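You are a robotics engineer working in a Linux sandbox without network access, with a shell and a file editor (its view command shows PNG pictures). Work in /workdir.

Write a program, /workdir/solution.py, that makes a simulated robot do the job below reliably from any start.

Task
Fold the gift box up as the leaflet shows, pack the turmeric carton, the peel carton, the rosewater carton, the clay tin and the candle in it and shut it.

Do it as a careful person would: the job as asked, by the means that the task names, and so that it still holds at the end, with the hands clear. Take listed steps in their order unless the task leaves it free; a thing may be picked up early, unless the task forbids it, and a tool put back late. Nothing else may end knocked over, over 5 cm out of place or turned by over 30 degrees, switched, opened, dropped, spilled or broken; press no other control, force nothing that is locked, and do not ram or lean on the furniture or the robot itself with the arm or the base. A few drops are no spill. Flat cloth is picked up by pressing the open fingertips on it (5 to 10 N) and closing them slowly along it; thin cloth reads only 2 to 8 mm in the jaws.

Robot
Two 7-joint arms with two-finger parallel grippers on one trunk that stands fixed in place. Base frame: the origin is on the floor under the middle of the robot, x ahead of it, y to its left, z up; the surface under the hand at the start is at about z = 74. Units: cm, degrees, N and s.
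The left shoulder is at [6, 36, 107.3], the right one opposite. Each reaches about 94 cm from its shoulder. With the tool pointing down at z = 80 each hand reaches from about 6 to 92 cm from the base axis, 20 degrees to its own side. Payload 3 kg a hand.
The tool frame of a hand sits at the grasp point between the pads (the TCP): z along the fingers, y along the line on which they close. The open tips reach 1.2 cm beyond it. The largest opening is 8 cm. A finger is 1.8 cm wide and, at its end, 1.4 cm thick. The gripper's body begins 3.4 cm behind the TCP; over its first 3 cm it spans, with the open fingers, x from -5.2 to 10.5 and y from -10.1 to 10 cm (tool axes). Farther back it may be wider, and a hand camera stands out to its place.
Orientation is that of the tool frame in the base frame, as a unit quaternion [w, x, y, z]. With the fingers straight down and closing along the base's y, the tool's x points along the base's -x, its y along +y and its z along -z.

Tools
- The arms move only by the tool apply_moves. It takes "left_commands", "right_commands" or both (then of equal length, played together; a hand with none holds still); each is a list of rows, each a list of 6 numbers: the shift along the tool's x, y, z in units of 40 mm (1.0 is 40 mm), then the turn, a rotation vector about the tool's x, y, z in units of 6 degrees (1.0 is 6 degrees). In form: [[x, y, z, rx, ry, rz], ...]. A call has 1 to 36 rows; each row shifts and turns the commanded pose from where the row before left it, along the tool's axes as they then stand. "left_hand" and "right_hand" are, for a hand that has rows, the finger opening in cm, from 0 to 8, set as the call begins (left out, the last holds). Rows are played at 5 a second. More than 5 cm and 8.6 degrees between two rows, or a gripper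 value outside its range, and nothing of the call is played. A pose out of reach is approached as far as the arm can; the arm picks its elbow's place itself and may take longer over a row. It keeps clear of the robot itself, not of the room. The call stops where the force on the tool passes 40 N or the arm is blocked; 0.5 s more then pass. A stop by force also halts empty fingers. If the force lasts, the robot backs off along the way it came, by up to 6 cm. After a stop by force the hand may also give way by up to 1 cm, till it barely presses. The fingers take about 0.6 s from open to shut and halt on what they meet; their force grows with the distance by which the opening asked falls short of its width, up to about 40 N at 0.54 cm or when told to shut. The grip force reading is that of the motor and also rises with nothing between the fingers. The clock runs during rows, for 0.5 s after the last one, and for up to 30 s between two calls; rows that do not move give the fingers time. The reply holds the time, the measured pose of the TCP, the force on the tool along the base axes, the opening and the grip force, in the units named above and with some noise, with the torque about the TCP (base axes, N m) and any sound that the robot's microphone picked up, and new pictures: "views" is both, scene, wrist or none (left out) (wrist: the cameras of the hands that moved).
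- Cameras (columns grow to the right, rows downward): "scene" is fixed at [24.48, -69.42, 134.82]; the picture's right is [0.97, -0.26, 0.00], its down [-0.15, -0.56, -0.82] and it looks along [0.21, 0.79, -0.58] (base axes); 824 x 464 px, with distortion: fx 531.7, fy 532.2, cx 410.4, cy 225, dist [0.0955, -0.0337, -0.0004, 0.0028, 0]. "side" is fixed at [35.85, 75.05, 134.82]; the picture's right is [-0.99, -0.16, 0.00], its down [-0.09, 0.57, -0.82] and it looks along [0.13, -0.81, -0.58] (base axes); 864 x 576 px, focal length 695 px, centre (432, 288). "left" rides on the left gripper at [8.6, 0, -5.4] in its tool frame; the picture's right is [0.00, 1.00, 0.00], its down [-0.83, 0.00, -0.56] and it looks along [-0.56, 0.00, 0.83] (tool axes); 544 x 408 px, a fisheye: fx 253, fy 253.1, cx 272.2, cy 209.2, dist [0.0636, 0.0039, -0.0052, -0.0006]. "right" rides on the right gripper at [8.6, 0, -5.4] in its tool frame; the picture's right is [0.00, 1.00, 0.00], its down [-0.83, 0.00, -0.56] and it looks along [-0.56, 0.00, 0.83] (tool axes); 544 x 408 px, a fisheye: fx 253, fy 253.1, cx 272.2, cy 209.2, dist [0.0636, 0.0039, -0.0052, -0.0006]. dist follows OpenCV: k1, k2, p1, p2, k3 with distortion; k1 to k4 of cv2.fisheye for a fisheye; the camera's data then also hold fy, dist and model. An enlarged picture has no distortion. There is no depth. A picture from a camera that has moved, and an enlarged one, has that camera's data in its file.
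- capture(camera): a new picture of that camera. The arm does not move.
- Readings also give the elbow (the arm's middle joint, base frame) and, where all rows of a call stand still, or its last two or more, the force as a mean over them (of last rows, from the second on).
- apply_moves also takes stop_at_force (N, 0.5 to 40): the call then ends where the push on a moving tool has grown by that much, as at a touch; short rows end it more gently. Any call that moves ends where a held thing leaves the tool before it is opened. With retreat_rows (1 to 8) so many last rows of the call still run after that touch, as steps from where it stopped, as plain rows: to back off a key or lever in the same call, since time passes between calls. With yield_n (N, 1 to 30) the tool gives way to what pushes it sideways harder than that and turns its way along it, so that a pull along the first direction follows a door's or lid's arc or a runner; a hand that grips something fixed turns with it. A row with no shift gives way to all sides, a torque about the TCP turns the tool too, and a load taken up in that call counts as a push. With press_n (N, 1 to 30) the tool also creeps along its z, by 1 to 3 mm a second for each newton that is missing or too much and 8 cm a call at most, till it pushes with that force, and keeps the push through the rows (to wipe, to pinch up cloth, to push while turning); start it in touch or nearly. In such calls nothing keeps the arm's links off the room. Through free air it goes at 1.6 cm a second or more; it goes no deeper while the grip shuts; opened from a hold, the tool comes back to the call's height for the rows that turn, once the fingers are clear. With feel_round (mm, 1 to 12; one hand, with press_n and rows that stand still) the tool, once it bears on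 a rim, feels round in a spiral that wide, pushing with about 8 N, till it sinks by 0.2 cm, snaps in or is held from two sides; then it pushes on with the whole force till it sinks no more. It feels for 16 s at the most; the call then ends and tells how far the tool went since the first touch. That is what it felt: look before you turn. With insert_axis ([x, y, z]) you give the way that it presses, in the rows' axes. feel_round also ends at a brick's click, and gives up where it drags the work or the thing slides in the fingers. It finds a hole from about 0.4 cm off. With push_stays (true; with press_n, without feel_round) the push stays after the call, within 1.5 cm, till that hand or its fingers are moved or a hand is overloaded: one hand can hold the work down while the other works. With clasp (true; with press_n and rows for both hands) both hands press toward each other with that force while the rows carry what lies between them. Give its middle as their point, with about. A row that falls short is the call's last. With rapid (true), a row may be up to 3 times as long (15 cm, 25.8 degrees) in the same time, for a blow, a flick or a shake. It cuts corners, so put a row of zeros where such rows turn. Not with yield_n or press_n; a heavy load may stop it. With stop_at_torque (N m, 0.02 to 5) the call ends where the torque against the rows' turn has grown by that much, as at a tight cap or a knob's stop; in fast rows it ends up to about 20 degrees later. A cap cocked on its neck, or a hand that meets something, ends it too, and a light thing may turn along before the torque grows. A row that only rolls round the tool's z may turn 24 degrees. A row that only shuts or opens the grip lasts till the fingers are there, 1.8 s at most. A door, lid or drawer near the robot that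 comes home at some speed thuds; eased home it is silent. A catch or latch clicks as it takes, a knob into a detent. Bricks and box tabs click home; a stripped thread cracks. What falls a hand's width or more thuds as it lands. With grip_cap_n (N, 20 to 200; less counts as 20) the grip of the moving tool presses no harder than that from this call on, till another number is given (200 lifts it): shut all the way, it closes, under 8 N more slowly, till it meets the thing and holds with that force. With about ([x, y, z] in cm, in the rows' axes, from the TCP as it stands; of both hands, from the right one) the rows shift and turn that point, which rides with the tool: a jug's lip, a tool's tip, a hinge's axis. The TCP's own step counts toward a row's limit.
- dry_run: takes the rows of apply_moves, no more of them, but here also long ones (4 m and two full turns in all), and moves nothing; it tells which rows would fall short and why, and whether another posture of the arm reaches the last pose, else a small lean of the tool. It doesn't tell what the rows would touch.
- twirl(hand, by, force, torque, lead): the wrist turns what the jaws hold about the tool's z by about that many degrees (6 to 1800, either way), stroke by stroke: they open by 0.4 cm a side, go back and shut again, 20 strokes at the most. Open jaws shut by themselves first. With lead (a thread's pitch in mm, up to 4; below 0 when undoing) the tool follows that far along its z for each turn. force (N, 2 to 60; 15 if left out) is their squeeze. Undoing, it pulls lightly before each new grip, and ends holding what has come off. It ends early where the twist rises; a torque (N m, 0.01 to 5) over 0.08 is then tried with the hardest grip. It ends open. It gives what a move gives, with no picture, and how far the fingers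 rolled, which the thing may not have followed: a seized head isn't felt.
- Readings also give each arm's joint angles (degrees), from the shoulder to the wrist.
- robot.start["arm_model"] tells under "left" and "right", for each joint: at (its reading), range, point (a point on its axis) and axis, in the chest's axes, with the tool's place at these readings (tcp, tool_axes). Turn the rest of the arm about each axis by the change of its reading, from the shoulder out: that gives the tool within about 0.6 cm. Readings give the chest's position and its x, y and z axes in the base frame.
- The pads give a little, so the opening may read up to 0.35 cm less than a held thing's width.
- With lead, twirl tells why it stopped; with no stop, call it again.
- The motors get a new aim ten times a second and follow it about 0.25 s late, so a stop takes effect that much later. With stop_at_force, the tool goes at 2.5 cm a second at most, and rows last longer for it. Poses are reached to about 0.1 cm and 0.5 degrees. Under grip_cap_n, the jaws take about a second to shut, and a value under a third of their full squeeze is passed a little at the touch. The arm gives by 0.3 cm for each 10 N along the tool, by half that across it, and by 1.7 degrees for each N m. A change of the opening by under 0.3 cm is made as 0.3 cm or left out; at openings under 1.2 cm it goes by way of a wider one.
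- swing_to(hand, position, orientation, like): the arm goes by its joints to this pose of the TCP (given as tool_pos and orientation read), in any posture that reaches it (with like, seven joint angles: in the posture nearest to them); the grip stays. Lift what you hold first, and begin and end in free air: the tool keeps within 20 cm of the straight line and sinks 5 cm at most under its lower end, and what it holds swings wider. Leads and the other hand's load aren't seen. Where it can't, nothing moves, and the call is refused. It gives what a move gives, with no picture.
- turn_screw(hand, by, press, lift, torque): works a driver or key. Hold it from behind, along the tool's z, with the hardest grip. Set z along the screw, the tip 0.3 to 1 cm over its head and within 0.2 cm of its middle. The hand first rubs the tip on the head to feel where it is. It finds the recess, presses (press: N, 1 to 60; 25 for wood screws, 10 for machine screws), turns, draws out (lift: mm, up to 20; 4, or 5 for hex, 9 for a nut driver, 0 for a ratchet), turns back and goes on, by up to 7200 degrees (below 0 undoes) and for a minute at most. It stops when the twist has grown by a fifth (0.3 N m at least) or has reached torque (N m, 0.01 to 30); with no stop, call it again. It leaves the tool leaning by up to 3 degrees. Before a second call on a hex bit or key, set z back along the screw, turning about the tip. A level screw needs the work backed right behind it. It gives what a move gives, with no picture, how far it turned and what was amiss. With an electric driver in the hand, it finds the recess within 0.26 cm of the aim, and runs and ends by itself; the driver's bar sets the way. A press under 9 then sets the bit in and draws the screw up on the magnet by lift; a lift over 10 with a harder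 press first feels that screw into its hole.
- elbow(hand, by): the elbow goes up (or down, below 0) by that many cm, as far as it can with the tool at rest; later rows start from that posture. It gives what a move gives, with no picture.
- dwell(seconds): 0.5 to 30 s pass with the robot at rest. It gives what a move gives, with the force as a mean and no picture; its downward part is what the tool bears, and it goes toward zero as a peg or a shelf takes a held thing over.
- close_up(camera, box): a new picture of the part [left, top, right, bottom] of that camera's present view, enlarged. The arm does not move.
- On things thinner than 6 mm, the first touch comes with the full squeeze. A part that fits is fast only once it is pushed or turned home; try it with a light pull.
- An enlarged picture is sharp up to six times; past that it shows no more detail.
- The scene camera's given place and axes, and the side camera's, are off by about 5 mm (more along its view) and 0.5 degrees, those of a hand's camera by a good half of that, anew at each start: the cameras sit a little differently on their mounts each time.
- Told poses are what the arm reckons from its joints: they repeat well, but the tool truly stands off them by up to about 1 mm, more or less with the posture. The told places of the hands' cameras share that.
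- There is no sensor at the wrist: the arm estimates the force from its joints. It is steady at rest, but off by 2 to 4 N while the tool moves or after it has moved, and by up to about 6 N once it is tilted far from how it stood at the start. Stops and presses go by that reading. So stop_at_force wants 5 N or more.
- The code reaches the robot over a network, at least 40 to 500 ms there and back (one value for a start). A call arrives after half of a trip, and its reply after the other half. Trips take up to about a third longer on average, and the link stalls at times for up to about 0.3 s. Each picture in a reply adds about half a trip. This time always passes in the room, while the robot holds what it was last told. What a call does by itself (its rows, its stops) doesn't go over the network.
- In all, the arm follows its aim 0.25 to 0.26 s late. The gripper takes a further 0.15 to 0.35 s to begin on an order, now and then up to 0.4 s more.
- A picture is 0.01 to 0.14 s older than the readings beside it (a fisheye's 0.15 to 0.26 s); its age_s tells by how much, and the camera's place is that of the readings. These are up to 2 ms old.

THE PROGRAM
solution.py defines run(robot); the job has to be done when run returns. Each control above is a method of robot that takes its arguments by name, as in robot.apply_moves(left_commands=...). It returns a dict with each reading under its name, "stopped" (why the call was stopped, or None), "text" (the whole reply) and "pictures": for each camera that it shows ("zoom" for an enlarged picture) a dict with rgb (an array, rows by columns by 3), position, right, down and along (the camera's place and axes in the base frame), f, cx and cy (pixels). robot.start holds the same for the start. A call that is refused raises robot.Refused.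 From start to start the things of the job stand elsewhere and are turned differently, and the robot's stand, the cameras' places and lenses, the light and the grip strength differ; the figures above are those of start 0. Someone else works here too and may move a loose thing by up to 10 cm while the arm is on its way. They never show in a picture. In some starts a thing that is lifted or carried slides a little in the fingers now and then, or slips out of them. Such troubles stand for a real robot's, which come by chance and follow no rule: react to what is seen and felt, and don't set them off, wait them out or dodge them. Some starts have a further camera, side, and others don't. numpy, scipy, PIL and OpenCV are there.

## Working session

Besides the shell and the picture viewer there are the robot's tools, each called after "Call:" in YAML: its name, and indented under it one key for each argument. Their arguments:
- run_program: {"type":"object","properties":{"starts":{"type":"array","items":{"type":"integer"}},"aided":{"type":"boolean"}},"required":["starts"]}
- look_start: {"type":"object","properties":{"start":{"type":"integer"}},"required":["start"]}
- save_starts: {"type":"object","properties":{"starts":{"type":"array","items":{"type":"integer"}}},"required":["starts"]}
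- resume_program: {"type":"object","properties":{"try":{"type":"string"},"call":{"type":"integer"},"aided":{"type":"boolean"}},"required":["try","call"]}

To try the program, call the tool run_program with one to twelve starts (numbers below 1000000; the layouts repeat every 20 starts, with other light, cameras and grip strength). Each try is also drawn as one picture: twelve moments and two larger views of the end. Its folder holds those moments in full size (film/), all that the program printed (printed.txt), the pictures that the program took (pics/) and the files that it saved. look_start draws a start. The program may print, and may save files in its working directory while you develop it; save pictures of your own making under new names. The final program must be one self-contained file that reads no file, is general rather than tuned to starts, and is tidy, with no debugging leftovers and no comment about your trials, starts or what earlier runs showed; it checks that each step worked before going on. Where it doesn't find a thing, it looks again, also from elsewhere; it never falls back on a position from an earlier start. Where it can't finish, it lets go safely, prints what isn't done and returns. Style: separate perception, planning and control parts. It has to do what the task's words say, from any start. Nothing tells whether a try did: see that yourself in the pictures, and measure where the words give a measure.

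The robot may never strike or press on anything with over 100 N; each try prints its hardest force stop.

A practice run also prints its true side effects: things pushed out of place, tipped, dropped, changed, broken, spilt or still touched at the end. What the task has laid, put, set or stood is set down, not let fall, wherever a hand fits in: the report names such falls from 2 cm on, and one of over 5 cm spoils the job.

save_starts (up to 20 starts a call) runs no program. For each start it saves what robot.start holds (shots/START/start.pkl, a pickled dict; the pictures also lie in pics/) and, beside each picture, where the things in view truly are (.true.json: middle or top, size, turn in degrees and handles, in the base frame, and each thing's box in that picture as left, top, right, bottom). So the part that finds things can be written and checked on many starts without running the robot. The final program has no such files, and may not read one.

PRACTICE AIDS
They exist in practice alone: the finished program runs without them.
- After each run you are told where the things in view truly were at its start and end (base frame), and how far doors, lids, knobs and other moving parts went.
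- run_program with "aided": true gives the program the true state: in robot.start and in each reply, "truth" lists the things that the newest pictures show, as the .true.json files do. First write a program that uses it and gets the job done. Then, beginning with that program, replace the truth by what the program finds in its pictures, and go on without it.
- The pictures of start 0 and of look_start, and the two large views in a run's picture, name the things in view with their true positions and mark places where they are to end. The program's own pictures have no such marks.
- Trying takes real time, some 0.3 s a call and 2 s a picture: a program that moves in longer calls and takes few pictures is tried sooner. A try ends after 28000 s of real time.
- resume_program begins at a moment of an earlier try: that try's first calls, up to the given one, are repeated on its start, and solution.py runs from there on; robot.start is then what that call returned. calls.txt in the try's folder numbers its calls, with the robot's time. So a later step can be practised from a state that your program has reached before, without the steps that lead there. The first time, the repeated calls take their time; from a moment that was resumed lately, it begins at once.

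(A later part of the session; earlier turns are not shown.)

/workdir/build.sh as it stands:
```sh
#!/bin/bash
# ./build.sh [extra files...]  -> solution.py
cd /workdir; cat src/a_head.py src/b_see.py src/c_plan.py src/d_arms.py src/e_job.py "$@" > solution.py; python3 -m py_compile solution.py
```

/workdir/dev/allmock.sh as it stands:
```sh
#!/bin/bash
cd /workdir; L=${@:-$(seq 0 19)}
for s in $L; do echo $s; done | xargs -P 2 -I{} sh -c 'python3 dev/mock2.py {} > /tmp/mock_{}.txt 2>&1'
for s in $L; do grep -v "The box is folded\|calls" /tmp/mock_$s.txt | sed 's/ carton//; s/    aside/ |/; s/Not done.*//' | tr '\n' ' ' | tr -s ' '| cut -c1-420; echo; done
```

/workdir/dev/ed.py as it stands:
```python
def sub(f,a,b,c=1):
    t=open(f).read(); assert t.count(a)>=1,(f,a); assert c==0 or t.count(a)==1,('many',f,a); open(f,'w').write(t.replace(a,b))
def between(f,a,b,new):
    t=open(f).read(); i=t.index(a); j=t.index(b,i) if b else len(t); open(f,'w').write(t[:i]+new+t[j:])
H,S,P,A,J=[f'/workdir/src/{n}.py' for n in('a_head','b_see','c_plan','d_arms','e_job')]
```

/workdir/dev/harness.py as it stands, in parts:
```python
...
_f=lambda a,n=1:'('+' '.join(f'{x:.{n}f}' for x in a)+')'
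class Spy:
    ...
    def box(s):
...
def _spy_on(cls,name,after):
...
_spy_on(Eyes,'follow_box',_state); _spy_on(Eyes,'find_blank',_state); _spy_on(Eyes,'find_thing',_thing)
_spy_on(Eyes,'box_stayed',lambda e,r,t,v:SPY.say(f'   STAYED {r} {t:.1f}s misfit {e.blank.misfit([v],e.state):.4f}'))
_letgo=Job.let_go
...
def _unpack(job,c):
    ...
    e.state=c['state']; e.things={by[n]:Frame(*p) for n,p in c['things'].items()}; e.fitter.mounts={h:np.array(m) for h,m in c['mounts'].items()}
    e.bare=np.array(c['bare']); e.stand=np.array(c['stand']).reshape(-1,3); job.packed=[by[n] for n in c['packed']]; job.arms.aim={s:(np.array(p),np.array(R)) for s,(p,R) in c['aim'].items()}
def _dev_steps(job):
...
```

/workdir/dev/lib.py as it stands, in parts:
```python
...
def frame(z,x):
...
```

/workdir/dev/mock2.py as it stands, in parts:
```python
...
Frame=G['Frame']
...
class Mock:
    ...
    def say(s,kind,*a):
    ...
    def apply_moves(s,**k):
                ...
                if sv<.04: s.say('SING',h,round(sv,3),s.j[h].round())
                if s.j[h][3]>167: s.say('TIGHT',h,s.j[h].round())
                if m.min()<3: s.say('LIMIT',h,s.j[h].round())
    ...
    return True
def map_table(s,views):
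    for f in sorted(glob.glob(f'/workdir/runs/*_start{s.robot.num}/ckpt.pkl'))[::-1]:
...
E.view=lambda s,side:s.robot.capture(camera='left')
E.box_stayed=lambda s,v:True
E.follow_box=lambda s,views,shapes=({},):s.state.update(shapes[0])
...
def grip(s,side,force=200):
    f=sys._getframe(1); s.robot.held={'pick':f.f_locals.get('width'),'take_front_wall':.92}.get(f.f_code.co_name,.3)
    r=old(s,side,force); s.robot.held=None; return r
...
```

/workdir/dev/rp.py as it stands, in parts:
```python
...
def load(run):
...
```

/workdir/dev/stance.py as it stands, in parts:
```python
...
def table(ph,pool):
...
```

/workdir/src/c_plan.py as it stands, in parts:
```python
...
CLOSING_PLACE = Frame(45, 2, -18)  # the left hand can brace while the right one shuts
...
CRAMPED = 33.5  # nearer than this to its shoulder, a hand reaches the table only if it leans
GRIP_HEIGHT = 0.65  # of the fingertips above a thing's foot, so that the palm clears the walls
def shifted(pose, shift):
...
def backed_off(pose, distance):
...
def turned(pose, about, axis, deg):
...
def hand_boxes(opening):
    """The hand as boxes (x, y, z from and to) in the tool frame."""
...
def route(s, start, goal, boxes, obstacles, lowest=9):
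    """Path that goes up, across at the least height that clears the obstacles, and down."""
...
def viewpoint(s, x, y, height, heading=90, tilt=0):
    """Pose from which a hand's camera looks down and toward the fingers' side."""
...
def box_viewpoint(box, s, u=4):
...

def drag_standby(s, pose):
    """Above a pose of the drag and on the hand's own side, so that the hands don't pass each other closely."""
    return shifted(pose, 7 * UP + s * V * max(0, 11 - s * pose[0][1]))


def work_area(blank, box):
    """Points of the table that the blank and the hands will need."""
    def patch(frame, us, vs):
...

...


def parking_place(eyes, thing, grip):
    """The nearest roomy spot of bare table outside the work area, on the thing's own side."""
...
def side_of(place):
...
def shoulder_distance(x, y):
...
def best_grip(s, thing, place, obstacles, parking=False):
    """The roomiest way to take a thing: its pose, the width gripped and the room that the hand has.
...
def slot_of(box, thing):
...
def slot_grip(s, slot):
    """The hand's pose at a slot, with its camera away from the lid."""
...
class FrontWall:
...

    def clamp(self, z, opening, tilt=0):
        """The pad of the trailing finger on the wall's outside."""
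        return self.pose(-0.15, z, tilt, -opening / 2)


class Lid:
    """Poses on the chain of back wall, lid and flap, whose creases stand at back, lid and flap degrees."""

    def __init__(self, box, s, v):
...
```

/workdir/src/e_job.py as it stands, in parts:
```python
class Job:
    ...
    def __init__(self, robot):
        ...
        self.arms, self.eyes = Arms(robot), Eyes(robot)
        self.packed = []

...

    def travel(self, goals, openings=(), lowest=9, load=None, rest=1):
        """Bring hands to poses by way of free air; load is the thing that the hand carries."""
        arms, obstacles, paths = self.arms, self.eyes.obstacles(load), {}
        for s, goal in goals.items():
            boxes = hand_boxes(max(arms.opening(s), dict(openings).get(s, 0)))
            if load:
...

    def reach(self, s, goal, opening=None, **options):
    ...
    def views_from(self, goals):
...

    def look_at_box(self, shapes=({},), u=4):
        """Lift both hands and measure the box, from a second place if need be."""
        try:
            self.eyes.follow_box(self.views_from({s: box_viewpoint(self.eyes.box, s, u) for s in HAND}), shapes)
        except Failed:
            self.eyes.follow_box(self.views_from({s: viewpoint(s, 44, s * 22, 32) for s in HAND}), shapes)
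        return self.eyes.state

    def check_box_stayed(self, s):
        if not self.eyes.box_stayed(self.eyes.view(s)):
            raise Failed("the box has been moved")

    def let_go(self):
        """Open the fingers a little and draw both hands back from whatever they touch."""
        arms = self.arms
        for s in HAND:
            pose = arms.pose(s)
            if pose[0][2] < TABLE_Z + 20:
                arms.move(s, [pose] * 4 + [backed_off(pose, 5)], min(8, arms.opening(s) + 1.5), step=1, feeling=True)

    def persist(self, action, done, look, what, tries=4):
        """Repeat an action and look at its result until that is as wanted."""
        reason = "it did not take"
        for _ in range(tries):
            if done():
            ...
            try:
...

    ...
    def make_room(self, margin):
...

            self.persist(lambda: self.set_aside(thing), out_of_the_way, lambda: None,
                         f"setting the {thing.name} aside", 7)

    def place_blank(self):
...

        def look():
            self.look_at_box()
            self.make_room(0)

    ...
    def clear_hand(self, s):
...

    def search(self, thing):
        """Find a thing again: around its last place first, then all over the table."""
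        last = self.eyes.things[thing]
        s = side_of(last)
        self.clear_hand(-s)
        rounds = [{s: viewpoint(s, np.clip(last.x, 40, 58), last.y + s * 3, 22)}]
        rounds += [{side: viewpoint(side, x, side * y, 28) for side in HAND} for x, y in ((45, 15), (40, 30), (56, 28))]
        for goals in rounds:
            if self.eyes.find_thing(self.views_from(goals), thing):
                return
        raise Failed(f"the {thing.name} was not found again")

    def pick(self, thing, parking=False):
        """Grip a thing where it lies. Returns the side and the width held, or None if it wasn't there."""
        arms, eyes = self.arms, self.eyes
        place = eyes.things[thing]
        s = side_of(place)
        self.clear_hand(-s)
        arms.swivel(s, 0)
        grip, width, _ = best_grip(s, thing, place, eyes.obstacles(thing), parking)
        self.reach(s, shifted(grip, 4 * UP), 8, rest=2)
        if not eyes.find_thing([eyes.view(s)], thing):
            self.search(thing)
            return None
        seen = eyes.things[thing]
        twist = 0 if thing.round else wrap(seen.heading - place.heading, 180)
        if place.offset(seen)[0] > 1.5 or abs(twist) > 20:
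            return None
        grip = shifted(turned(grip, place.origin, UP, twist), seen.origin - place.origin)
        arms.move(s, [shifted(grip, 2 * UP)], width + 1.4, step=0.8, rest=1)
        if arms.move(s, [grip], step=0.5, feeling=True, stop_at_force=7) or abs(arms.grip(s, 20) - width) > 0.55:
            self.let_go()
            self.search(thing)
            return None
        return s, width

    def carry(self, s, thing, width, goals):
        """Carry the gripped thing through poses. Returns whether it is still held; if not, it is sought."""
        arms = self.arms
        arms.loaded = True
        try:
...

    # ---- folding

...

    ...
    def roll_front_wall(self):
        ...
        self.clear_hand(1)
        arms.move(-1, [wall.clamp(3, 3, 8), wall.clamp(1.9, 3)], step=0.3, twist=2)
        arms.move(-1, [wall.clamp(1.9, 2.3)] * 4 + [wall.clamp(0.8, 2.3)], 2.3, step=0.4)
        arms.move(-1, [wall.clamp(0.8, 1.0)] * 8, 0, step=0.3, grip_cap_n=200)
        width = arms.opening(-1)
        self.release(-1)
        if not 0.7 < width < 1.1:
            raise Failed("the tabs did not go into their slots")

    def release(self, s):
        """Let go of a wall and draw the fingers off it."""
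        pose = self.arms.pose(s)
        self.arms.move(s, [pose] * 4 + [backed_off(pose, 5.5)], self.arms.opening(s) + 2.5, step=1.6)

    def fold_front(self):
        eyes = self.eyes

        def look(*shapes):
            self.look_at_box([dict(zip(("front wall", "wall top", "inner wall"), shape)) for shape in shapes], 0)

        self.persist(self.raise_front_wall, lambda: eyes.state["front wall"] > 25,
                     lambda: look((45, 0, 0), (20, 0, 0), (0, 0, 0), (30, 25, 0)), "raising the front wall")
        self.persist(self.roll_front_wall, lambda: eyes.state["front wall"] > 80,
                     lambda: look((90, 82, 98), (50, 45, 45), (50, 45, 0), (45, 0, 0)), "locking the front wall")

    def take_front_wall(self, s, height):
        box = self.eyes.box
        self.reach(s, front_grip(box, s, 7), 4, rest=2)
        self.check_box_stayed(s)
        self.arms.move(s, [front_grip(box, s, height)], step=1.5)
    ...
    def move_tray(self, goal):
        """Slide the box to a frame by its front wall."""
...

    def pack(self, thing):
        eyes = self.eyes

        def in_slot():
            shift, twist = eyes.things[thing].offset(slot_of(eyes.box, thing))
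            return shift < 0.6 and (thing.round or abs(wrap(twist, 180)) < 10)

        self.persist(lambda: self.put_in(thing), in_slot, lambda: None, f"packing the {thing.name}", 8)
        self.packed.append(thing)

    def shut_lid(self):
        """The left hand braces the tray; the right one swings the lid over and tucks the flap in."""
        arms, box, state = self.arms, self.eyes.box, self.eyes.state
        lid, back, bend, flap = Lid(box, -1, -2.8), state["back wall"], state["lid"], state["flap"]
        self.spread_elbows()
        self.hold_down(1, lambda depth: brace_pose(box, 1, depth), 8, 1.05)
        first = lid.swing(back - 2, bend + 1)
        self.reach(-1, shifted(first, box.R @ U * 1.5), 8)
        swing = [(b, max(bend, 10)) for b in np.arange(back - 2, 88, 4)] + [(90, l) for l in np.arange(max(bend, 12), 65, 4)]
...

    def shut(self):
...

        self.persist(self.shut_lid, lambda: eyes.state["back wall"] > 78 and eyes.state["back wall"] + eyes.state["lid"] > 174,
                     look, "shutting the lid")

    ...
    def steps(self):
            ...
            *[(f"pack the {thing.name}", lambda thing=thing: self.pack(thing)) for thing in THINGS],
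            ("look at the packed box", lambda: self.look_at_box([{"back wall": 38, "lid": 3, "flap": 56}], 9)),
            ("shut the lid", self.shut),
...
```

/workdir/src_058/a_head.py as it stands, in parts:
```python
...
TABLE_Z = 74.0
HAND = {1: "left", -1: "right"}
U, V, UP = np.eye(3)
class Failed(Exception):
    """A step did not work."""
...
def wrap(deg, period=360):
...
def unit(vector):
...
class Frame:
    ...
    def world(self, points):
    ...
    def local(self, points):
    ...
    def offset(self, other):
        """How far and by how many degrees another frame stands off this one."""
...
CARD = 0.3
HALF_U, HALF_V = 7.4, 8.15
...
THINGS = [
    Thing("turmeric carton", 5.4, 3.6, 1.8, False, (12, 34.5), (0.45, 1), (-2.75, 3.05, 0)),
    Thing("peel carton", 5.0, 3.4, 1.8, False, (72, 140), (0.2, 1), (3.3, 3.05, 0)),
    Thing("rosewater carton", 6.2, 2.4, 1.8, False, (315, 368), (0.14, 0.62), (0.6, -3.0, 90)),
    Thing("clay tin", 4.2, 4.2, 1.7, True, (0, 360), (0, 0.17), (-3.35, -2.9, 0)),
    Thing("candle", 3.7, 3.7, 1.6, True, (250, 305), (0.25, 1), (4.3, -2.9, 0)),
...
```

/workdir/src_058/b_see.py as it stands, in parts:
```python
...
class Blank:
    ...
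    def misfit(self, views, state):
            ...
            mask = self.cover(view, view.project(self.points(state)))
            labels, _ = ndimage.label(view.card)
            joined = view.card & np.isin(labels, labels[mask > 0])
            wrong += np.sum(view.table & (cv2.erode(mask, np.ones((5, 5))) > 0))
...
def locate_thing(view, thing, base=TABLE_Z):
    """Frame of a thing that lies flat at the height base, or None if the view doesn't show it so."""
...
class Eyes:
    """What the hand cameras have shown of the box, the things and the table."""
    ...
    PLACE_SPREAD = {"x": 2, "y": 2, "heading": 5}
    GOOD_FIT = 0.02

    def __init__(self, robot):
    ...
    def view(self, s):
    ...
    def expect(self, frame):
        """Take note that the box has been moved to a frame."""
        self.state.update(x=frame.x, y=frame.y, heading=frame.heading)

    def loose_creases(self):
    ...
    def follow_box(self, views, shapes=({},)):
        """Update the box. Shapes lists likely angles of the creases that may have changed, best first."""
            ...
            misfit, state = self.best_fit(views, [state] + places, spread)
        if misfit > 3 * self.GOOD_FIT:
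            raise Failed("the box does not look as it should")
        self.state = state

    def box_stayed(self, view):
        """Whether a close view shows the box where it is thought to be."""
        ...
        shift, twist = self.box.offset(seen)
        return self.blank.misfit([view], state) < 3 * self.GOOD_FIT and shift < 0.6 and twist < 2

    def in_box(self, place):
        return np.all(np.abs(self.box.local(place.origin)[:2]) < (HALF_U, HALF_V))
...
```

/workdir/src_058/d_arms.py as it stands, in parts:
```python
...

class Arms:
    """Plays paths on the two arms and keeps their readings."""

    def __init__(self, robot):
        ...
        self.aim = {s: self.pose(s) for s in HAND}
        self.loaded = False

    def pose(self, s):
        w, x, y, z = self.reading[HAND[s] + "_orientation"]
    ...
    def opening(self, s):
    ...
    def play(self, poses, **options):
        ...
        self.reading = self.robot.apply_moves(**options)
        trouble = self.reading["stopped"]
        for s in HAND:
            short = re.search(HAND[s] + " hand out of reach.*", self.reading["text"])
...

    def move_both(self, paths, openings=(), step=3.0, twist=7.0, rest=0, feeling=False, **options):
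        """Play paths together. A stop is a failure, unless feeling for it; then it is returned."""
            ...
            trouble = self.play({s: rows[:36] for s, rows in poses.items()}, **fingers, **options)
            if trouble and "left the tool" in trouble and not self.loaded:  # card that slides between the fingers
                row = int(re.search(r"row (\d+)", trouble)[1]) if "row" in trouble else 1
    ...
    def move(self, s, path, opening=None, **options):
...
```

View /workdir/v/mis.png

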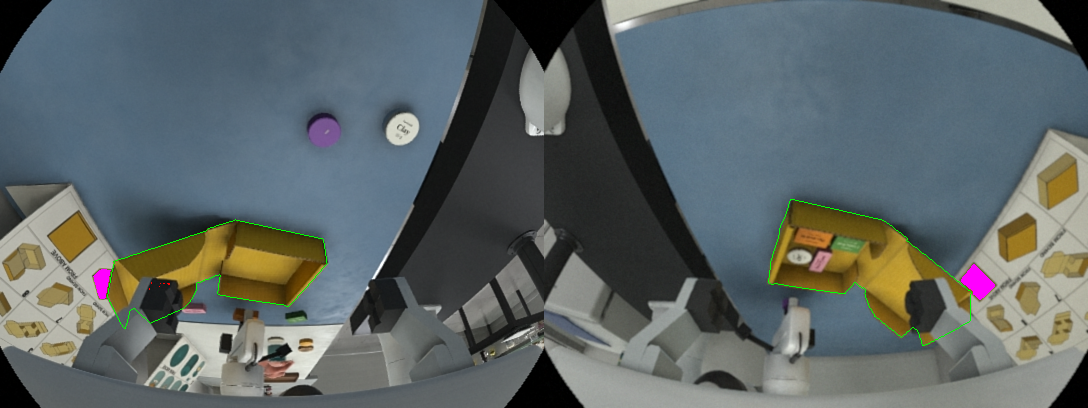

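```bash
cd /workdir && cat > /tmp/e3.py <<'E'
exec(open('/workdir/dev/ed.py').read())
# arms
between(A,'        trouble = self.reading["stopped"]\n','    def move_both','''        self.clicks += self.reading["text"].count("click")
        stopped, short = self.reading["stopped"], re.search("out of reach.*", self.reading["text"])
        for s in HAND if stopped else poses if short else ():
            self.aim[s] = self.pose(s)
        return stopped or short and short[0]

''')
sub(A,"        self.loaded = False\n","        self.loaded = False\n        self.clicks = 0\n")
# plan
between(P,'def drag_standby','def work_area','''def drag_standby(s, pose):
    """Above a pose of the drag and toward the hand's own side, as far as its shoulder leaves room."""
    x, y, _ = pose[0]
    return shifted(pose, 7 * UP + s * V * max(0, min(x - 27, 20) - s * y))


''')
sub(P,'''    def clamp(self, z, opening, tilt=0):
        """The pad of the trailing finger on the wall's outside."""
        return self.pose(-0.15, z, tilt, -opening / 2)
''','''    def clamp(self, z, opening, tilt=0):
        """The pad of the trailing finger on the wall's outside."""
        return self.pose(-0.15, z, tilt, -opening / 2)

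    def top(self, height):
        """The shut fingers over the wall's top."""
        return self.pose(0.4, 5.0 + height, 0, 0)
''')
# see
between(S,'            labels, _ = ndimage.label(view.card)\n','            seen += ','''            stray, _ = ndimage.label(view.card & (cv2.dilate(mask, np.ones((3, 3))) == 0))
            at_box, at_table = (stray[cv2.dilate(area, np.ones((5, 5))) > 0] for area in (mask, np.uint8(view.table)))
            wrong += np.sum(np.isin(stray, np.intersect1d(at_box, at_table)) & (stray > 0))  # not the leaflet's print
            wrong += np.sum(view.table & (cv2.erode(mask, np.ones((5, 5))) > 0))
''')
sub(S,'if misfit > 3 * self.GOOD_FIT:','if misfit > self.POOR_FIT:')
sub(S,'< 3 * self.GOOD_FIT and shift','< self.POOR_FIT and shift')
sub(S,'    GOOD_FIT = 0.02\n','    GOOD_FIT, POOR_FIT = 0.02, 0.08\n')
# job
between(J,'    def look_at_box(','    def check_box_stayed','''    def look_at_box(self, shapes=({},), u=4):
        """Lift both hands and measure the box, from other places if need be."""
        rounds = [{s: box_viewpoint(self.eyes.box, s, u) for s in HAND}]
        rounds += [{s: viewpoint(s, x, s * y, 32) for s in HAND} for x, y in ((45, 20), (52, 16))]
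        for goals in rounds:
            try:
                self.eyes.follow_box(self.views_from(goals), shapes)
                return
            except Failed:
                self.let_go()
        raise Failed("the box was not found again")

''')
between(J,'    def let_go(','    def persist','''    def let_go(self):
        """Open the fingers a little and draw both hands back from whatever they touch."""
        arms = self.arms
        for s in HAND:
            pose = arms.pose(s)
            if pose[0][2] > TABLE_Z + 20:
                continue
            blocked = arms.move(s, [pose] * 4 + [backed_off(pose, 5)], arms.opening(s) + 1.5, step=1, feeling=True)
            if blocked and "body" in blocked:
                arms.move(s, [shifted(arms.aim[s], 6 * U - 3 * s * V + 2 * UP)], step=1, feeling=True)

''')
between(J,'        arms.move(-1, [wall.clamp(3, 3, 8), wall.clamp(1.9, 3)]','    def fold_front','''        arms.move(-1, [wall.clamp(3, 3, 8), wall.clamp(1.9, 3)], step=0.3, twist=2)
        self.lock_front_wall(wall)

    def lock_front_wall(self, wall):
        """Squeeze the inner wall against the outer one till its tabs are in their slots, and press them home."""
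        arms, clicks = self.arms, self.arms.clicks
        for height in (1.1, 0.8, 1.3, 0.8):
            arms.move(-1, [wall.clamp(1.9, 2.8)] * 4 + [wall.clamp(height, 2.8)], 2.8, step=0.4)
            arms.move(-1, [wall.clamp(height + 0.25, 1.0)] * 6, 0, step=0.3, grip_cap_n=200)
            if arms.opening(-1) < 1.1:
                break
        if not 0.7 < arms.opening(-1) < 1.1:
            self.release(-1, 5)
            raise Failed("the tabs did not go into their slots")
        self.release(-1)
        for depth in (0.45, 0.7):
            arms.move(-1, [wall.top(1)] * 5 + [wall.top(0.3)], 0, step=1)
            arms.move(-1, [wall.top(-depth)], step=0.25, rest=3)
            if arms.clicks >= clicks + 2:
                break
        arms.move(-1, [wall.top(2)], step=0.7)

    def release(self, s, wider=2.5):
        """Let go of a wall and draw the fingers off it."""
        pose = self.arms.pose(s)
        self.arms.move(s, [pose] * 4 + [backed_off(pose, 5.5)], self.arms.opening(s) + wider, step=1.6)

''')
E
python3 /tmp/e3.py; python3 - <<'E'
import pickle,glob
out=[]
for run in ('059_start17','058_start3','059_start2','059_start0','059_start15'):
  for n,name,w,k,r in pickle.load(open(f'/workdir/runs/{run}/calls.pkl','rb')):
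    for h in('left','right'):
      q=r.get(h+'_joint angles')
      if q and k.get(h+'_commands') and abs(q[4])>70 and q[3]>150: out.append((round(q[3]+.25*(abs(q[4])-94)),w.split(':')[0],h[0],round(q[3]),round(q[4]),round(q[5]),run[4:],n))
seen=set()
for o in sorted(out)[::-1]:
    if o[1:3] not in seen: seen.add(o[1:3]); print(o)
E
./dv.sh 059_start17 4 4
```

```text
(162, 'place_blank', 'r', 162, -94, 43, 'start15', 70)
(162, 'look_at_box', 'r', 162, -94, 43, 'start15', 72)
(162, 'let_go', 'r', 162, -94, 43, 'start15', 74)
(159, 'release', 'r', 156, -105, 52, 'start3', 296)
(158, 'raise_front_wall', 'r', 155, -103, 68, 'start3', 165)
(158, 'raise_back_wall', 'r', 151, -119, 54, 'start2', 301)
(158, 'fold_ear', 'r', 160, -87, 52, 'start17', 132)
(156, 'take_front_wall', 'r', 154, -103, 46, 'start17', 275)
(155, 'roll_front_wall', 'r', 156, -90, 49, 'start17', 206)
(155, 'fold_ear', 'l', 156, -86, 54, 'start17', 109)
(154, 'place_blank', 'l', 155, -90, 49, 'start17', 40)
(154, 'hold_down', 'l', 152, -100, 32, 'start17', 396)
(151, 'push_over', 'r', 152, -92, 33, 'start17', 89)
(147, 'raise_back_wall', 'l', 151, -78, 44, 'start2', 305)
resume 059_start17 call 143
```

Call:
resume_program:
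  try: "059_start17"
  call: 143
  aided: true

```text
start 17: the program ran to its end; ended at 466 s after 43 calls; force stops 0; side effects: none; picture: runs/060_start17/film.png
truly, at the start (base frame, cm): gift box middle [43.4, 4.7, 74.1], turned -124.0 degrees; turmeric carton middle [26.0, 17.1, 74.9], turned -137.0 degrees; gift box inside top [43.5, 4.6, 74.3], turned -124.0 degrees; peel carton middle [32.1, 30.0, 74.9], turned 98.0 degrees; rosewater carton middle [58.2, 23.2, 74.9], turned 151.0 degrees; clay tin middle [44.2, -16.4, 74.8], turned 165.0 degrees; candle middle [59.4, -25.9, 74.8], turned 177.0 degrees; gift box right lid wing middle [54.0, -14.1, 74.1], turned to 0.0 degrees (shut 90.0, open 0.0); gift box right back ear middle [45.5, -9.5, 74.1], turned to 0.0 degrees (shut 90.0, open 0.0); gift box left front ear middle [41.1, 19.1, 74.1], turned to -0.0 degrees (shut 90.0, open 0.0); gift box left side middle [49.4, 13.4, 74.1], turned to -0.0 degrees (shut 90.0, open 0.0); gift box lid middle [59.1, -6.1, 74.1], turned to 0.0 degrees (shut 90.0, open 0.0); gift box lid flap middle [66.4, -11.1, 74.1], turned to 0.0 degrees (shut 90.0, open 0.0); gift box back wall middle [51.5, -0.9, 74.1], turned to -0.0 degrees (shut 90.0, open 0.0); gift box left back ear middle [57.4, 7.9, 74.1], turned to 0.0 degrees (shut 90.0, open 0.0); gift box right side middle [37.4, -4.0, 74.1], turned to -0.0 degrees (shut 90.0, open 0.0)
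truly, at the end (base frame, cm): gift box middle [39.9, -2.0, 74.2], turned -95.0 degrees; turmeric carton middle [42.1, 28.0, 74.9], turned -137.0 degrees; gift box inside top [40.1, -2.0, 74.3], turned -95.0 degrees; peel carton middle [32.1, 30.0, 74.9], turned 98.0 degrees; rosewater carton middle [58.2, 23.2, 74.9], turned 151.0 degrees; clay tin middle [44.1, -21.9, 74.8], turned 165.0 degrees; candle middle [59.4, -25.9, 74.8], turned 177.0 degrees; gift box right side middle [39.2, -10.2, 76.6], turned to 88.9 degrees (shut 90.0, open 0.0); gift box left side middle [40.7, 6.1, 76.6], turned to 88.9 degrees (shut 90.0, open 0.0); gift box right back ear middle [46.7, -8.2, 76.6], turned to 85.3 degrees (shut 90.0, open 0.0); gift box left front ear middle [33.3, 3.9, 76.6], turned to 89.6 degrees (shut 90.0, open 0.0); gift box right front ear middle [32.4, -6.6, 76.6], turned to 89.6 degrees (shut 90.0, open 0.0); gift box left back ear middle [47.7, 2.8, 76.6], turned to 84.4 degrees (shut 90.0, open 0.0); gift box wall top middle [32.8, -1.4, 79.0], turned to 84.1 degrees (shut 90.0, open 0.0); gift box inner wall middle [33.2, -1.4, 76.7], turned to 95.0 degrees (shut 90.0, open 0.0); gift box front wall middle [32.5, -1.4, 76.6], turned to 89.4 degrees (shut 90.0, open 0.0)
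truly, parts that move: gift box right lid wing turns from 90 (shut) to 0 (open) degrees: 0 at the start, 0 to 0.1 on the way, 0 at the end; gift box right back ear turns from 90 (shut) to 0 (open) degrees: 0 at the start, -32.8 to 147.9 on the way, 85.3 at the end; gift box left front ear turns from 90 (shut) to 0 (open) degrees: -0 at the start, -40.5 to 148.9 on the way, 89.6 at the end; gift box left side turns from 90 (shut) to 0 (open) degrees: -0 at the start, -0 to 149.7 on the way, 88.9 at the end; gift box lid turns from 90 (shut) to 0 (open) degrees: 0 at the start, 0 to 0.1 on the way, 0 at the end; gift box lid flap turns from 90 (shut) to 0 (open) degrees: 0 at the start, 0 to 0 on the way, 0 at the end; gift box back wall turns from 90 (shut) to 0 (open) degrees: -0 at the start, -0.1 to 7 on the way, 0 at the end; gift box left back ear turns from 90 (shut) to 0 (open) degrees: 0 at the start, -40.4 to 146.7 on the way, 84.4 at the end
The box is folded, packed and shut.
calls 186 time None
```

```bash
cd /workdir; ./lg 060_start17 173 186 | cut -c1-190 | sed 's/ [lr][fb]e=[0-9/]*//g; s/ [lr]s=[0-9/]*//g'
```

```text
[173 439s] release:1434 L t(6.22 8.33 7.94) e(.07 .06 .09) F(1 0 -0) o2.78 | wt=96 iw=10
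[174 442s] clear_hand:1164 L t(1.35 28.97 21.88) e(.07 .06 .06) F(0 -0 -1) o2.78 |
[175 445s] roll_front_wall:1409 R t(-6.03 -3.80 2.25) e(.08 .05 .20) F(-1 0 5) o3.05 | box(40.0 -1.9 74.1)y-5t0 fw=90 wt=98 iw=45
[176 447s] lock_front_wall:1416 R t(-6.13 -3.66 1.43) e(-.01 .08 .18) F(-1 1 5) o2.84 | iw=54
[177 450s] lock_front_wall:1417 R t(-6.50 -3.75 1.51) e(0 .05 .01) F(-1 0 3) o2.04 | box(39.4 -1.9 74.2)y-5t0 wt=87 iw=75
[178 452s] lock_front_wall:1416 R t(-6.23 -3.73 .98) e(-.01 .02 .03) F(-1 -2 3) o2.69 | box(40.0 -2.0 74.1)y-5t0 fw=89 wt=93 iw=65
[179 455s] lock_front_wall:1417 R t(-7.10 -3.75 1.12) e(.02 0 -.08) F(1 -1 0) o0.94 | fw=90 wt=75 iw=106
[180 457s] release:1434 R t(-7.05 -3.77 6.60) e(-.06 -.07 -.02) F(1 -0 1) o3.43 | wt=78 iw=100
[181 459s] lock_front_wall:1425 R t(-7.01 -3.77 5.38) e(-.03 -.03 -.07) F(1 -0 1) o0.0 |
[182 461s] lock_front_wall:1426 R t(-6.92 -3.74 5.16) e(.05 0 .46) F(-0 -3 16) o0.0 | wt=84 iw=95 heard: click, click
[183 462s] lock_front_wall:1429 R t(-6.97 -3.72 7.03) e(0 .02 -.12) F(-0 1 1) o0.0 |
[184 465s] look_at_box:1068 L t(-1.23 15.92 21.85) e(.09 .01 .02) F(-1 1 -1) o8.0 R t(1.39 -15.51 21.86) e(-.03 -.04 .03) F(2 0 2) o8.0 |
   SEE .1s box(39.9 -2.1 -4.8) err(.02 -.06)0.2 misfit 000 fw=90/89 wt=71/84 iw=98/95
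```

```bash
cd /workdir && cat > /tmp/e4.py <<'E'
exec(open('/workdir/dev/ed.py').read())
sub(J,'(1.1, 0.8, 1.3, 0.8)','(0.8, 0.65, 0.9, 0.65)')
between(J,'    def search(self, thing):','    # ---- folding','''    def search(self, thing):
        """Find a thing again: from the hand that is next to it, from above its last place, then all over the table."""
        last = self.eyes.things[thing]
        s = min(HAND, key=lambda side: np.linalg.norm(self.arms.aim[side][0] - last.origin))
        if self.eyes.find_thing([self.eyes.view(s)], thing):
            return
        s = side_of(last)
        self.clear_hand(-s)
        self.arms.swivel(s, 0)
        rounds = [{s: viewpoint(s, np.clip(last.x, 40, 58), last.y + s * 3, 22)}]
        rounds += [{side: viewpoint(side, x, side * y, 28) for side in HAND} for x, y in ((45, 15), (41, 30), (56, 28))]
        for goals in rounds:
            if self.eyes.find_thing(self.views_from(goals), thing):
                return
        raise Failed(f"the {thing.name} was not found again")

    def pick(self, s, thing, parking):
        """Grip a thing after a close look at it; returns the width held."""
        arms, eyes = self.arms, self.eyes
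        place = eyes.things[thing]
        self.clear_hand(-s)
        arms.swivel(s, 0)
        grip, width, _ = best_grip(s, thing, place, eyes.obstacles(thing), parking)
        self.reach(s, shifted(grip, 4 * UP), 8, rest=2)
        found, seen = eyes.find_thing([eyes.view(s)], thing), eyes.things[thing]
        twist = 0 if thing.round else wrap(seen.heading - place.heading, 180)
        if not found or place.offset(seen)[0] > 1.5 or abs(twist) > 20:
            raise Failed(f"the {thing.name} has been moved")
        grip = shifted(turned(grip, place.origin, UP, twist), seen.origin - place.origin)
        arms.move(s, [shifted(grip, 2 * UP)], width + 1.4, step=0.8, rest=1)
        arms.move(s, [grip], step=0.5, stop_at_force=7)
        if abs(arms.grip(s, 20) - width) > 0.55:
            raise Failed(f"the {thing.name} was not between the fingers")
        return width

    @contextlib.contextmanager
    def holding(self, s, thing, parking=False):
        """Lift a thing for the time of a block, and put it back where it lay if the block fails."""
        arms, eyes = self.arms, self.eyes
        width = self.pick(s, thing, parking)
        origin = arms.aim[s]
        arms.load = thing
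        try:
            arms.move(s, [shifted(origin, 2.6 * UP)], step=1)
            yield origin
        except Failed:
            if arms.load and abs(arms.grip(s, 20) - width) < 0.55:
                self.set_down(s, origin, leeway=np.inf)
            elif arms.load:
                eyes.things[thing] = Frame(*arms.aim[s][0][:2], 0)
            raise
        finally:
            arms.load = None

    def set_down(self, s, grip, leeway=0.7):
        """Carry the held thing to a pose of the hand and lower it till it stands; then let go of it."""
        arms = self.arms
        width = arms.opening(s)
        self.reach(s, shifted(grip, max(2.6, 6.2 * self.eyes.in_box(grip[0])) * UP), lowest=4.4)
        arms.move(s, [shifted(grip, -0.15 * UP)], step=0.4, rest=1, feeling=True, stop_at_force=6)
        pose = arms.aim[s]
        if pose[0][2] > grip[0][2] + leeway or arms.opening(s) < width - 0.55:
            raise Failed(f"the {arms.load.name} did not come down in its place")
        arms.load = None
        arms.move(s, [pose] * 4 + [shifted(pose, 2.5 * UP), shifted(pose, 6.5 * UP)], width + 0.6, step=1.3)
        arms.move(s, [shifted(pose, 9 * UP)], 8, rest=2)

    def set_aside(self, thing):
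        """One attempt to take a thing to a roomy spot outside the work area."""
        eyes = self.eyes
        place = eyes.things[thing]
        s = side_of(place)
        target = parking_place(eyes, thing, best_grip(s, thing, place, eyes.obstacles(thing), True)[0])
        with self.holding(s, thing, parking=True) as grip:
            self.set_down(s, shifted(grip, target.origin - eyes.things[thing].origin))
        eyes.things[thing] = target

    def put_in(self, thing):
        """One attempt to take a thing to its slot; it stays low till the box has been seen to be in place."""
        eyes = self.eyes
        place = eyes.things[thing]
        s = side_of(place)
        awkward = best_grip(s, thing, place, eyes.obstacles(thing))[2] < 0.1
        if not eyes.in_box(place.origin) and (awkward or shoulder_distance(place.x, place.y) < CRAMPED):
            self.set_aside(thing)
            return
        self.packed.discard(thing)
        with self.holding(s, thing):
            if abs(eyes.box.local(place.origin)[1]) > 20:
                beside = eyes.box.world((-1, s * 19, 4.7)), slot_grip(s, slot_of(eyes.box, thing))[1]
                self.reach(s, beside, lowest=4.4)
            view = eyes.view(-s)
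            if not eyes.box_stayed(view):
                eyes.follow_box([view])
            self.set_down(s, slot_grip(s, slot_of(eyes.box, thing)))
        eyes.things[thing] = slot_of(eyes.box, thing)
        self.packed.add(thing)

''')
sub(J,'self.packed = []','self.packed = set()')
between(J,'    def travel(','        for s, goal in goals.items():\n            if np.linalg','''    def travel(self, goals, openings=(), lowest=9, rest=1):
        """Bring hands to poses by way of free air."""
        arms, obstacles, paths = self.arms, self.eyes.obstacles(self.arms.load), {}
        for s, goal in goals.items():
            boxes = hand_boxes(max(arms.opening(s), dict(openings).get(s, 0)))
            if arms.load:
                boxes = np.vstack([boxes, [-3.1, 3.1, -3.1, 3.1, 0, 1.2 + GRIP_HEIGHT]])
            paths[s] = route(s, arms.aim[s], goal, boxes, obstacles, lowest)
        arms.move_both(paths, openings, step=2.5 if arms.load else 4.2, twist=8.3, rest=rest)
''')
sub(A,'self.loaded = False','self.load = None  # the thing that is being carried')
sub(A,'not self.loaded:','not self.load:')
sub(J,'''            self.persist(lambda: self.set_aside(thing), out_of_the_way, lambda: None,
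''','''            self.persist(lambda: self.set_aside(thing), out_of_the_way, lambda: self.search(thing),
''')
between(J,'    def pack(self, thing):','    def shut_lid','''    def pack(self, thing):
        eyes = self.eyes

        def in_slot():
            shift, twist = eyes.things[thing].offset(slot_of(eyes.box, thing))
            return thing in self.packed and shift < 0.5 and (thing.round or abs(wrap(twist, 180)) < 8)

        self.persist(lambda: self.put_in(thing), in_slot, lambda: self.search(thing), f"packing the {thing.name}", 9)

    def check_contents(self):
        """See that the packed box stands ready to be shut, and that nothing is missing from it."""
        self.look_at_box(u=9)
        for thing in THINGS:
            if not self.eyes.in_box(self.eyes.things[thing].origin):
                self.pack(thing)
        self.move_tray(CLOSING_PLACE)

''')
sub(J,'''("look at the packed box", lambda: self.look_at_box([{"back wall": 38, "lid": 3, "flap": 56}], 9)),''','''("check the packed box", self.check_contents),''')
sub(J,'''                self.eyes.follow_box(self.views_from(goals), shapes)
                return
''','''                views = self.views_from(goals)
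                self.eyes.follow_box(views, shapes)
                self.eyes.follow_things(views)
                return
''')
between(S,'    def in_box(self, place):','    def map_table','''    def in_box(self, point):
        return np.all(np.abs(self.box.local(point)[:2]) < (HALF_U, HALF_V))

    def sighting(self, views, thing):
        """A thing's place from the nearest of the views that show it, or None."""
        found = []
        for view in views:
            place = locate_thing(view, thing)
            if place and self.in_box(place.origin):
                place = locate_thing(view, thing, TABLE_Z + CARD)
            if place:
                found.append((np.linalg.norm(place.origin - view.position), place))
        return min(found, key=lambda entry: entry[0])[1] if found else None

    def find_thing(self, views, thing):
        """Update a thing's place; tells whether the views showed it."""
        place = self.sighting(views, thing)
        if place:
            self.things[thing] = place
        return place is not None

    def follow_things(self, views):
        """Take note of things that have been pushed about on the table."""
        for thing, last in self.things.items():
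            place = self.sighting(views, thing)
            if place and 2 < last.offset(place)[0] < 14 and not self.in_box(place.origin):
                self.things[thing] = place

''')
sub(S,'''        self.state.update(x=frame.x, y=frame.y, heading=frame.heading)
''','''        for thing, place in self.things.items():
            if self.in_box(place.origin):
                x, y, z = frame.world(self.box.local(place.origin))
                self.things[thing] = Frame(x, y, place.heading + frame.heading - self.box.heading, z)
        self.state.update(x=frame.x, y=frame.y, heading=frame.heading)
''')
sub(S,'''            raise Failed("the box does not look as it should")
''','''            raise Failed("the box does not look as it should")
        self.expect(Frame(state["x"], state["y"], state["heading"]))
''')
sub(S,'"""Take note that the box has been moved to a frame."""','"""Take note that the box, with what is in it, has been moved to a frame."""')
sub(J,'eyes.state["back wall"] > 78 and eyes.state["back wall"] + eyes.state["lid"] > 174,\n                     look, "shutting the lid")','is_shut(), look, "shutting the lid")')
sub(J,'lambda: is_shut()','is_shut')
sub(J,'''        def look():
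            self.look_at_box([{"back wall": back, "lid": lid, "flap": flap}
                              for back, lid, flap in ((88,''','''        def is_shut():
            back, lid, flap = (eyes.state[crease] for crease in ("back wall", "lid", "flap"))
            return back > 80 and back + lid > 174 and flap > 75

        def look():
            self.look_at_box([{"back wall": back, "lid": lid, "flap": flap}
                              for back, lid, flap in ((88,''')
D='/workdir/dev/harness.py'
sub(D,"job.packed=[by[n] for n in c['packed']]","job.packed={by[n] for n in c['packed']}")
sub(D,"_spy_on(Eyes,'box_stayed'","""_ft=Eyes.follow_things
def _ft2(e,v):
    old=dict(e.things); t=_time.process_time(); _ft(e,v)
    for k in old:
        if old[k] is not e.things[k]: SPY.say('   NOTICED',k.name,_f(old[k].origin[:2]),_f(e.things[k].origin[:2]),SPY.T.get(k.name,{}).get('centre'),round(_time.process_time()-t,1))
Eyes.follow_things=_ft2
_spy_on(Eyes,'box_stayed'""")
M='/workdir/dev/mock2.py'
sub(M,"E.box_stayed=","E.follow_things=lambda s,v:None\nE.box_stayed=")
sub(M,"s.robot.held={'pick':f.f_locals.get('width'),","s.robot.held={'pick':f.f_locals.get('width'),'holding':f.f_locals.get('width'),")
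sub(M,"if s.j[h][3]>167:","if s.j[h][3]>167 or s.j[h][3]+.25*(abs(s.j[h][4])-94)>159.5:")
E
python3 /tmp/e4.py && grep -n "def make_room" -A14 src/e_job.py && dev/allmock.sh 0 2 8 15 17 18 19
```

```text
103:    def make_room(self, margin):
104-        """Set aside each thing that lies where the box or the hands will be."""
105-        eyes = self.eyes
106-        distance = Eyes.distances(work_area(eyes.blank, eyes.box))
107-        for thing in THINGS:
108-            def out_of_the_way():
109-                return distance[Eyes.distances(thing_corners(thing, eyes.things[thing])) == 0].min() > margin
110-
111-            self.persist(lambda: self.set_aside(thing), out_of_the_way, lambda: self.search(thing),
112-                         f"setting the {thing.name} aside", 7)
113-
114-    def place_blank(self):
115-        """Slide the flat blank to where the hands reach all round it."""
116-        arms, eyes = self.arms, self.eyes
117-
start 0 TIGHT fold_ear:1350<fold<fold_ears right [ -49. 58. 69. 158. -100. 47. -91.] TIGHT raise_front_wall:1401<fold_front right [-53. 45. 95. 161. -89. 53. 29.] TIGHT roll_front_wall:1416<fold_front right [-64. 51. 100. 164. -79. 52. 17.] | peel 38 28 -> 40 28 | clay tin 29 -25 -> 41 -33 

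start 2 | turmeric 32 10 -> 57 26 | peel 33 20 -> 40 29 | clay tin 40 -24 -> 41 -33 | candle 52 -22 -> 55 -31 TIGHT fold_ear:1350<fold<fold_ears right [ -49. 58. 69. 158. -100. 47. -91.] TIGHT raise_front_wall:1401<fold_front right [-53. 45. 95. 161. -89. 53. 29.] TIGHT roll_front_wall:1416<fold_front right [-64. 51. 100. 164. -79. 52. 17.] 

start 8 | peel 43 24 -> 43 27 | rosewater 52 16 -> 54 27 | clay tin 48 -29 -> 48 -33 | candle 39 -21 -> 41 -40 TIGHT fold_ear:1350<fold<fold_ears right [ -49. 58. 69. 158. -100. 47. -91.] TIGHT raise_front_wall:1401<fold_front right [-53. 45. 95. 161. -89. 53. 29.] TIGHT roll_front_wall:1416<fold_front right [-64. 51. 100. 164. -79. 52. 17.] | turmeric 29 23 -> 63 21 SING set_down:1245<put_in<pack right 0.039 [ 91. 6

start 15 | rosewater 40 22 -> 41 31 | candle 58 -24 -> 60 -26 TIGHT fold_ear:1350<fold<fold_ears right [ -49. 58. 69. 158. -100. 47. -91.] TIGHT raise_front_wall:1401<fold_front right [-53. 45. 95. 161. -89. 53. 29.] TIGHT roll_front_wall:1416<fold_front right [-64. 51. 100. 164. -79. 52. 17.] | turmeric 30 28 -> 46 22 | clay tin 31 -30 -> 40 -30 

start 17 | turmeric 26 17 -> 42 28 | clay tin 44 -16 -> 44 -22 TIGHT fold_ear:1350<fold<fold_ears right [ -49. 58. 69. 158. -100. 47. -91.] TIGHT raise_front_wall:1401<fold_front right [-53. 45. 95. 161. -89. 53. 29.] TIGHT roll_front_wall:1416<fold_front right [-64. 51. 100. 164. -79. 52. 17.] TIGHT pick:1210<holding<set_aside left [ 20. -4. 3. 167. -39. 39. -24.] | peel 32 30 -> 40 30 

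start 18 TIGHT fold_ear:1350<fold<fold_ears right [ -49. 58. 69. 158. -100. 47. -91.] TIGHT raise_front_wall:1401<fold_front right [-53. 45. 95. 161. -89. 53. 29.] TIGHT roll_front_wall:1416<fold_front right [-64. 51. 100. 164. -79. 52. 17.] | rosewater 31 28 -> 39 25 | candle 31 -29 -> 39 -25 

start 19 (fake map) | peel 42 17 -> 41 20 | rosewater 28 13 -> 50 20 | candle 68 -19 -> 64 -26 TIGHT fold_ear:1350<fold<fold_ears right [ -49. 58. 69. 158. -100. 47. -91.] TIGHT raise_front_wall:1401<fold_front right [-53. 45. 95. 161. -89. 53. 29.] TIGHT roll_front_wall:1416<fold_front right [-64. 51. 100. 164. -79. 52. 17.] 
```

```bash
cd /workdir && cat > /tmp/e5.py <<'E'
exec(open('/workdir/dev/ed.py').read())
sub(J,'''        arms.move(s, [shifted(grip, -0.15 * UP)], step=0.4, rest=1, feeling=True, stop_at_force=6)
        pose = arms.aim[s]
        if pose[0][2] > grip[0][2] + leeway or arms.opening(s) < width - 0.55:
''','''        stop = arms.move(s, [shifted(grip, -0.15 * UP)], step=0.4, rest=1, feeling=True, stop_at_force=6)
        pose = arms.aim[s]
        if pose[0][2] > grip[0][2] + leeway or arms.opening(s) < width - 0.55 or SLIPPED in (stop or ""):
''')
sub(A,'"left the tool" in trouble','SLIPPED in trouble')
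sub(A,'''

class Arms:''','''
SLIPPED = "the held thing left the tool"


class Arms:''')
E
python3 /tmp/e5.py; cat > dev/probe_body.py <<'E'
_play=Arms.play
def _probe(self,poses,**o):
    r=_play(self,poses,**o)
    if SPY.r.start.get('_noprobe'): return r
    for s in poses:
        q=self.reading[HAND[s]+'_joint angles']
        if abs(q[4])>60 and q[3]+.25*(abs(q[4])-94)>153:
            p,R=self.aim[s]; d=unit(np.array([6,36*s,p[2]])-p)
            t=SPY.r.dry_run(**{HAND[s]+'_commands':[[*(d@R/4).tolist(),0,0,0]]*8}); SPY.n+=1
            SPY.say('   PROBE',HAND[s],[round(x) for x in q],t['text'][:200].replace('\n',' '))
    return r
Arms.play=_probe
E
./dv.sh dev/probe_body.py
```

```text
(no output)
```

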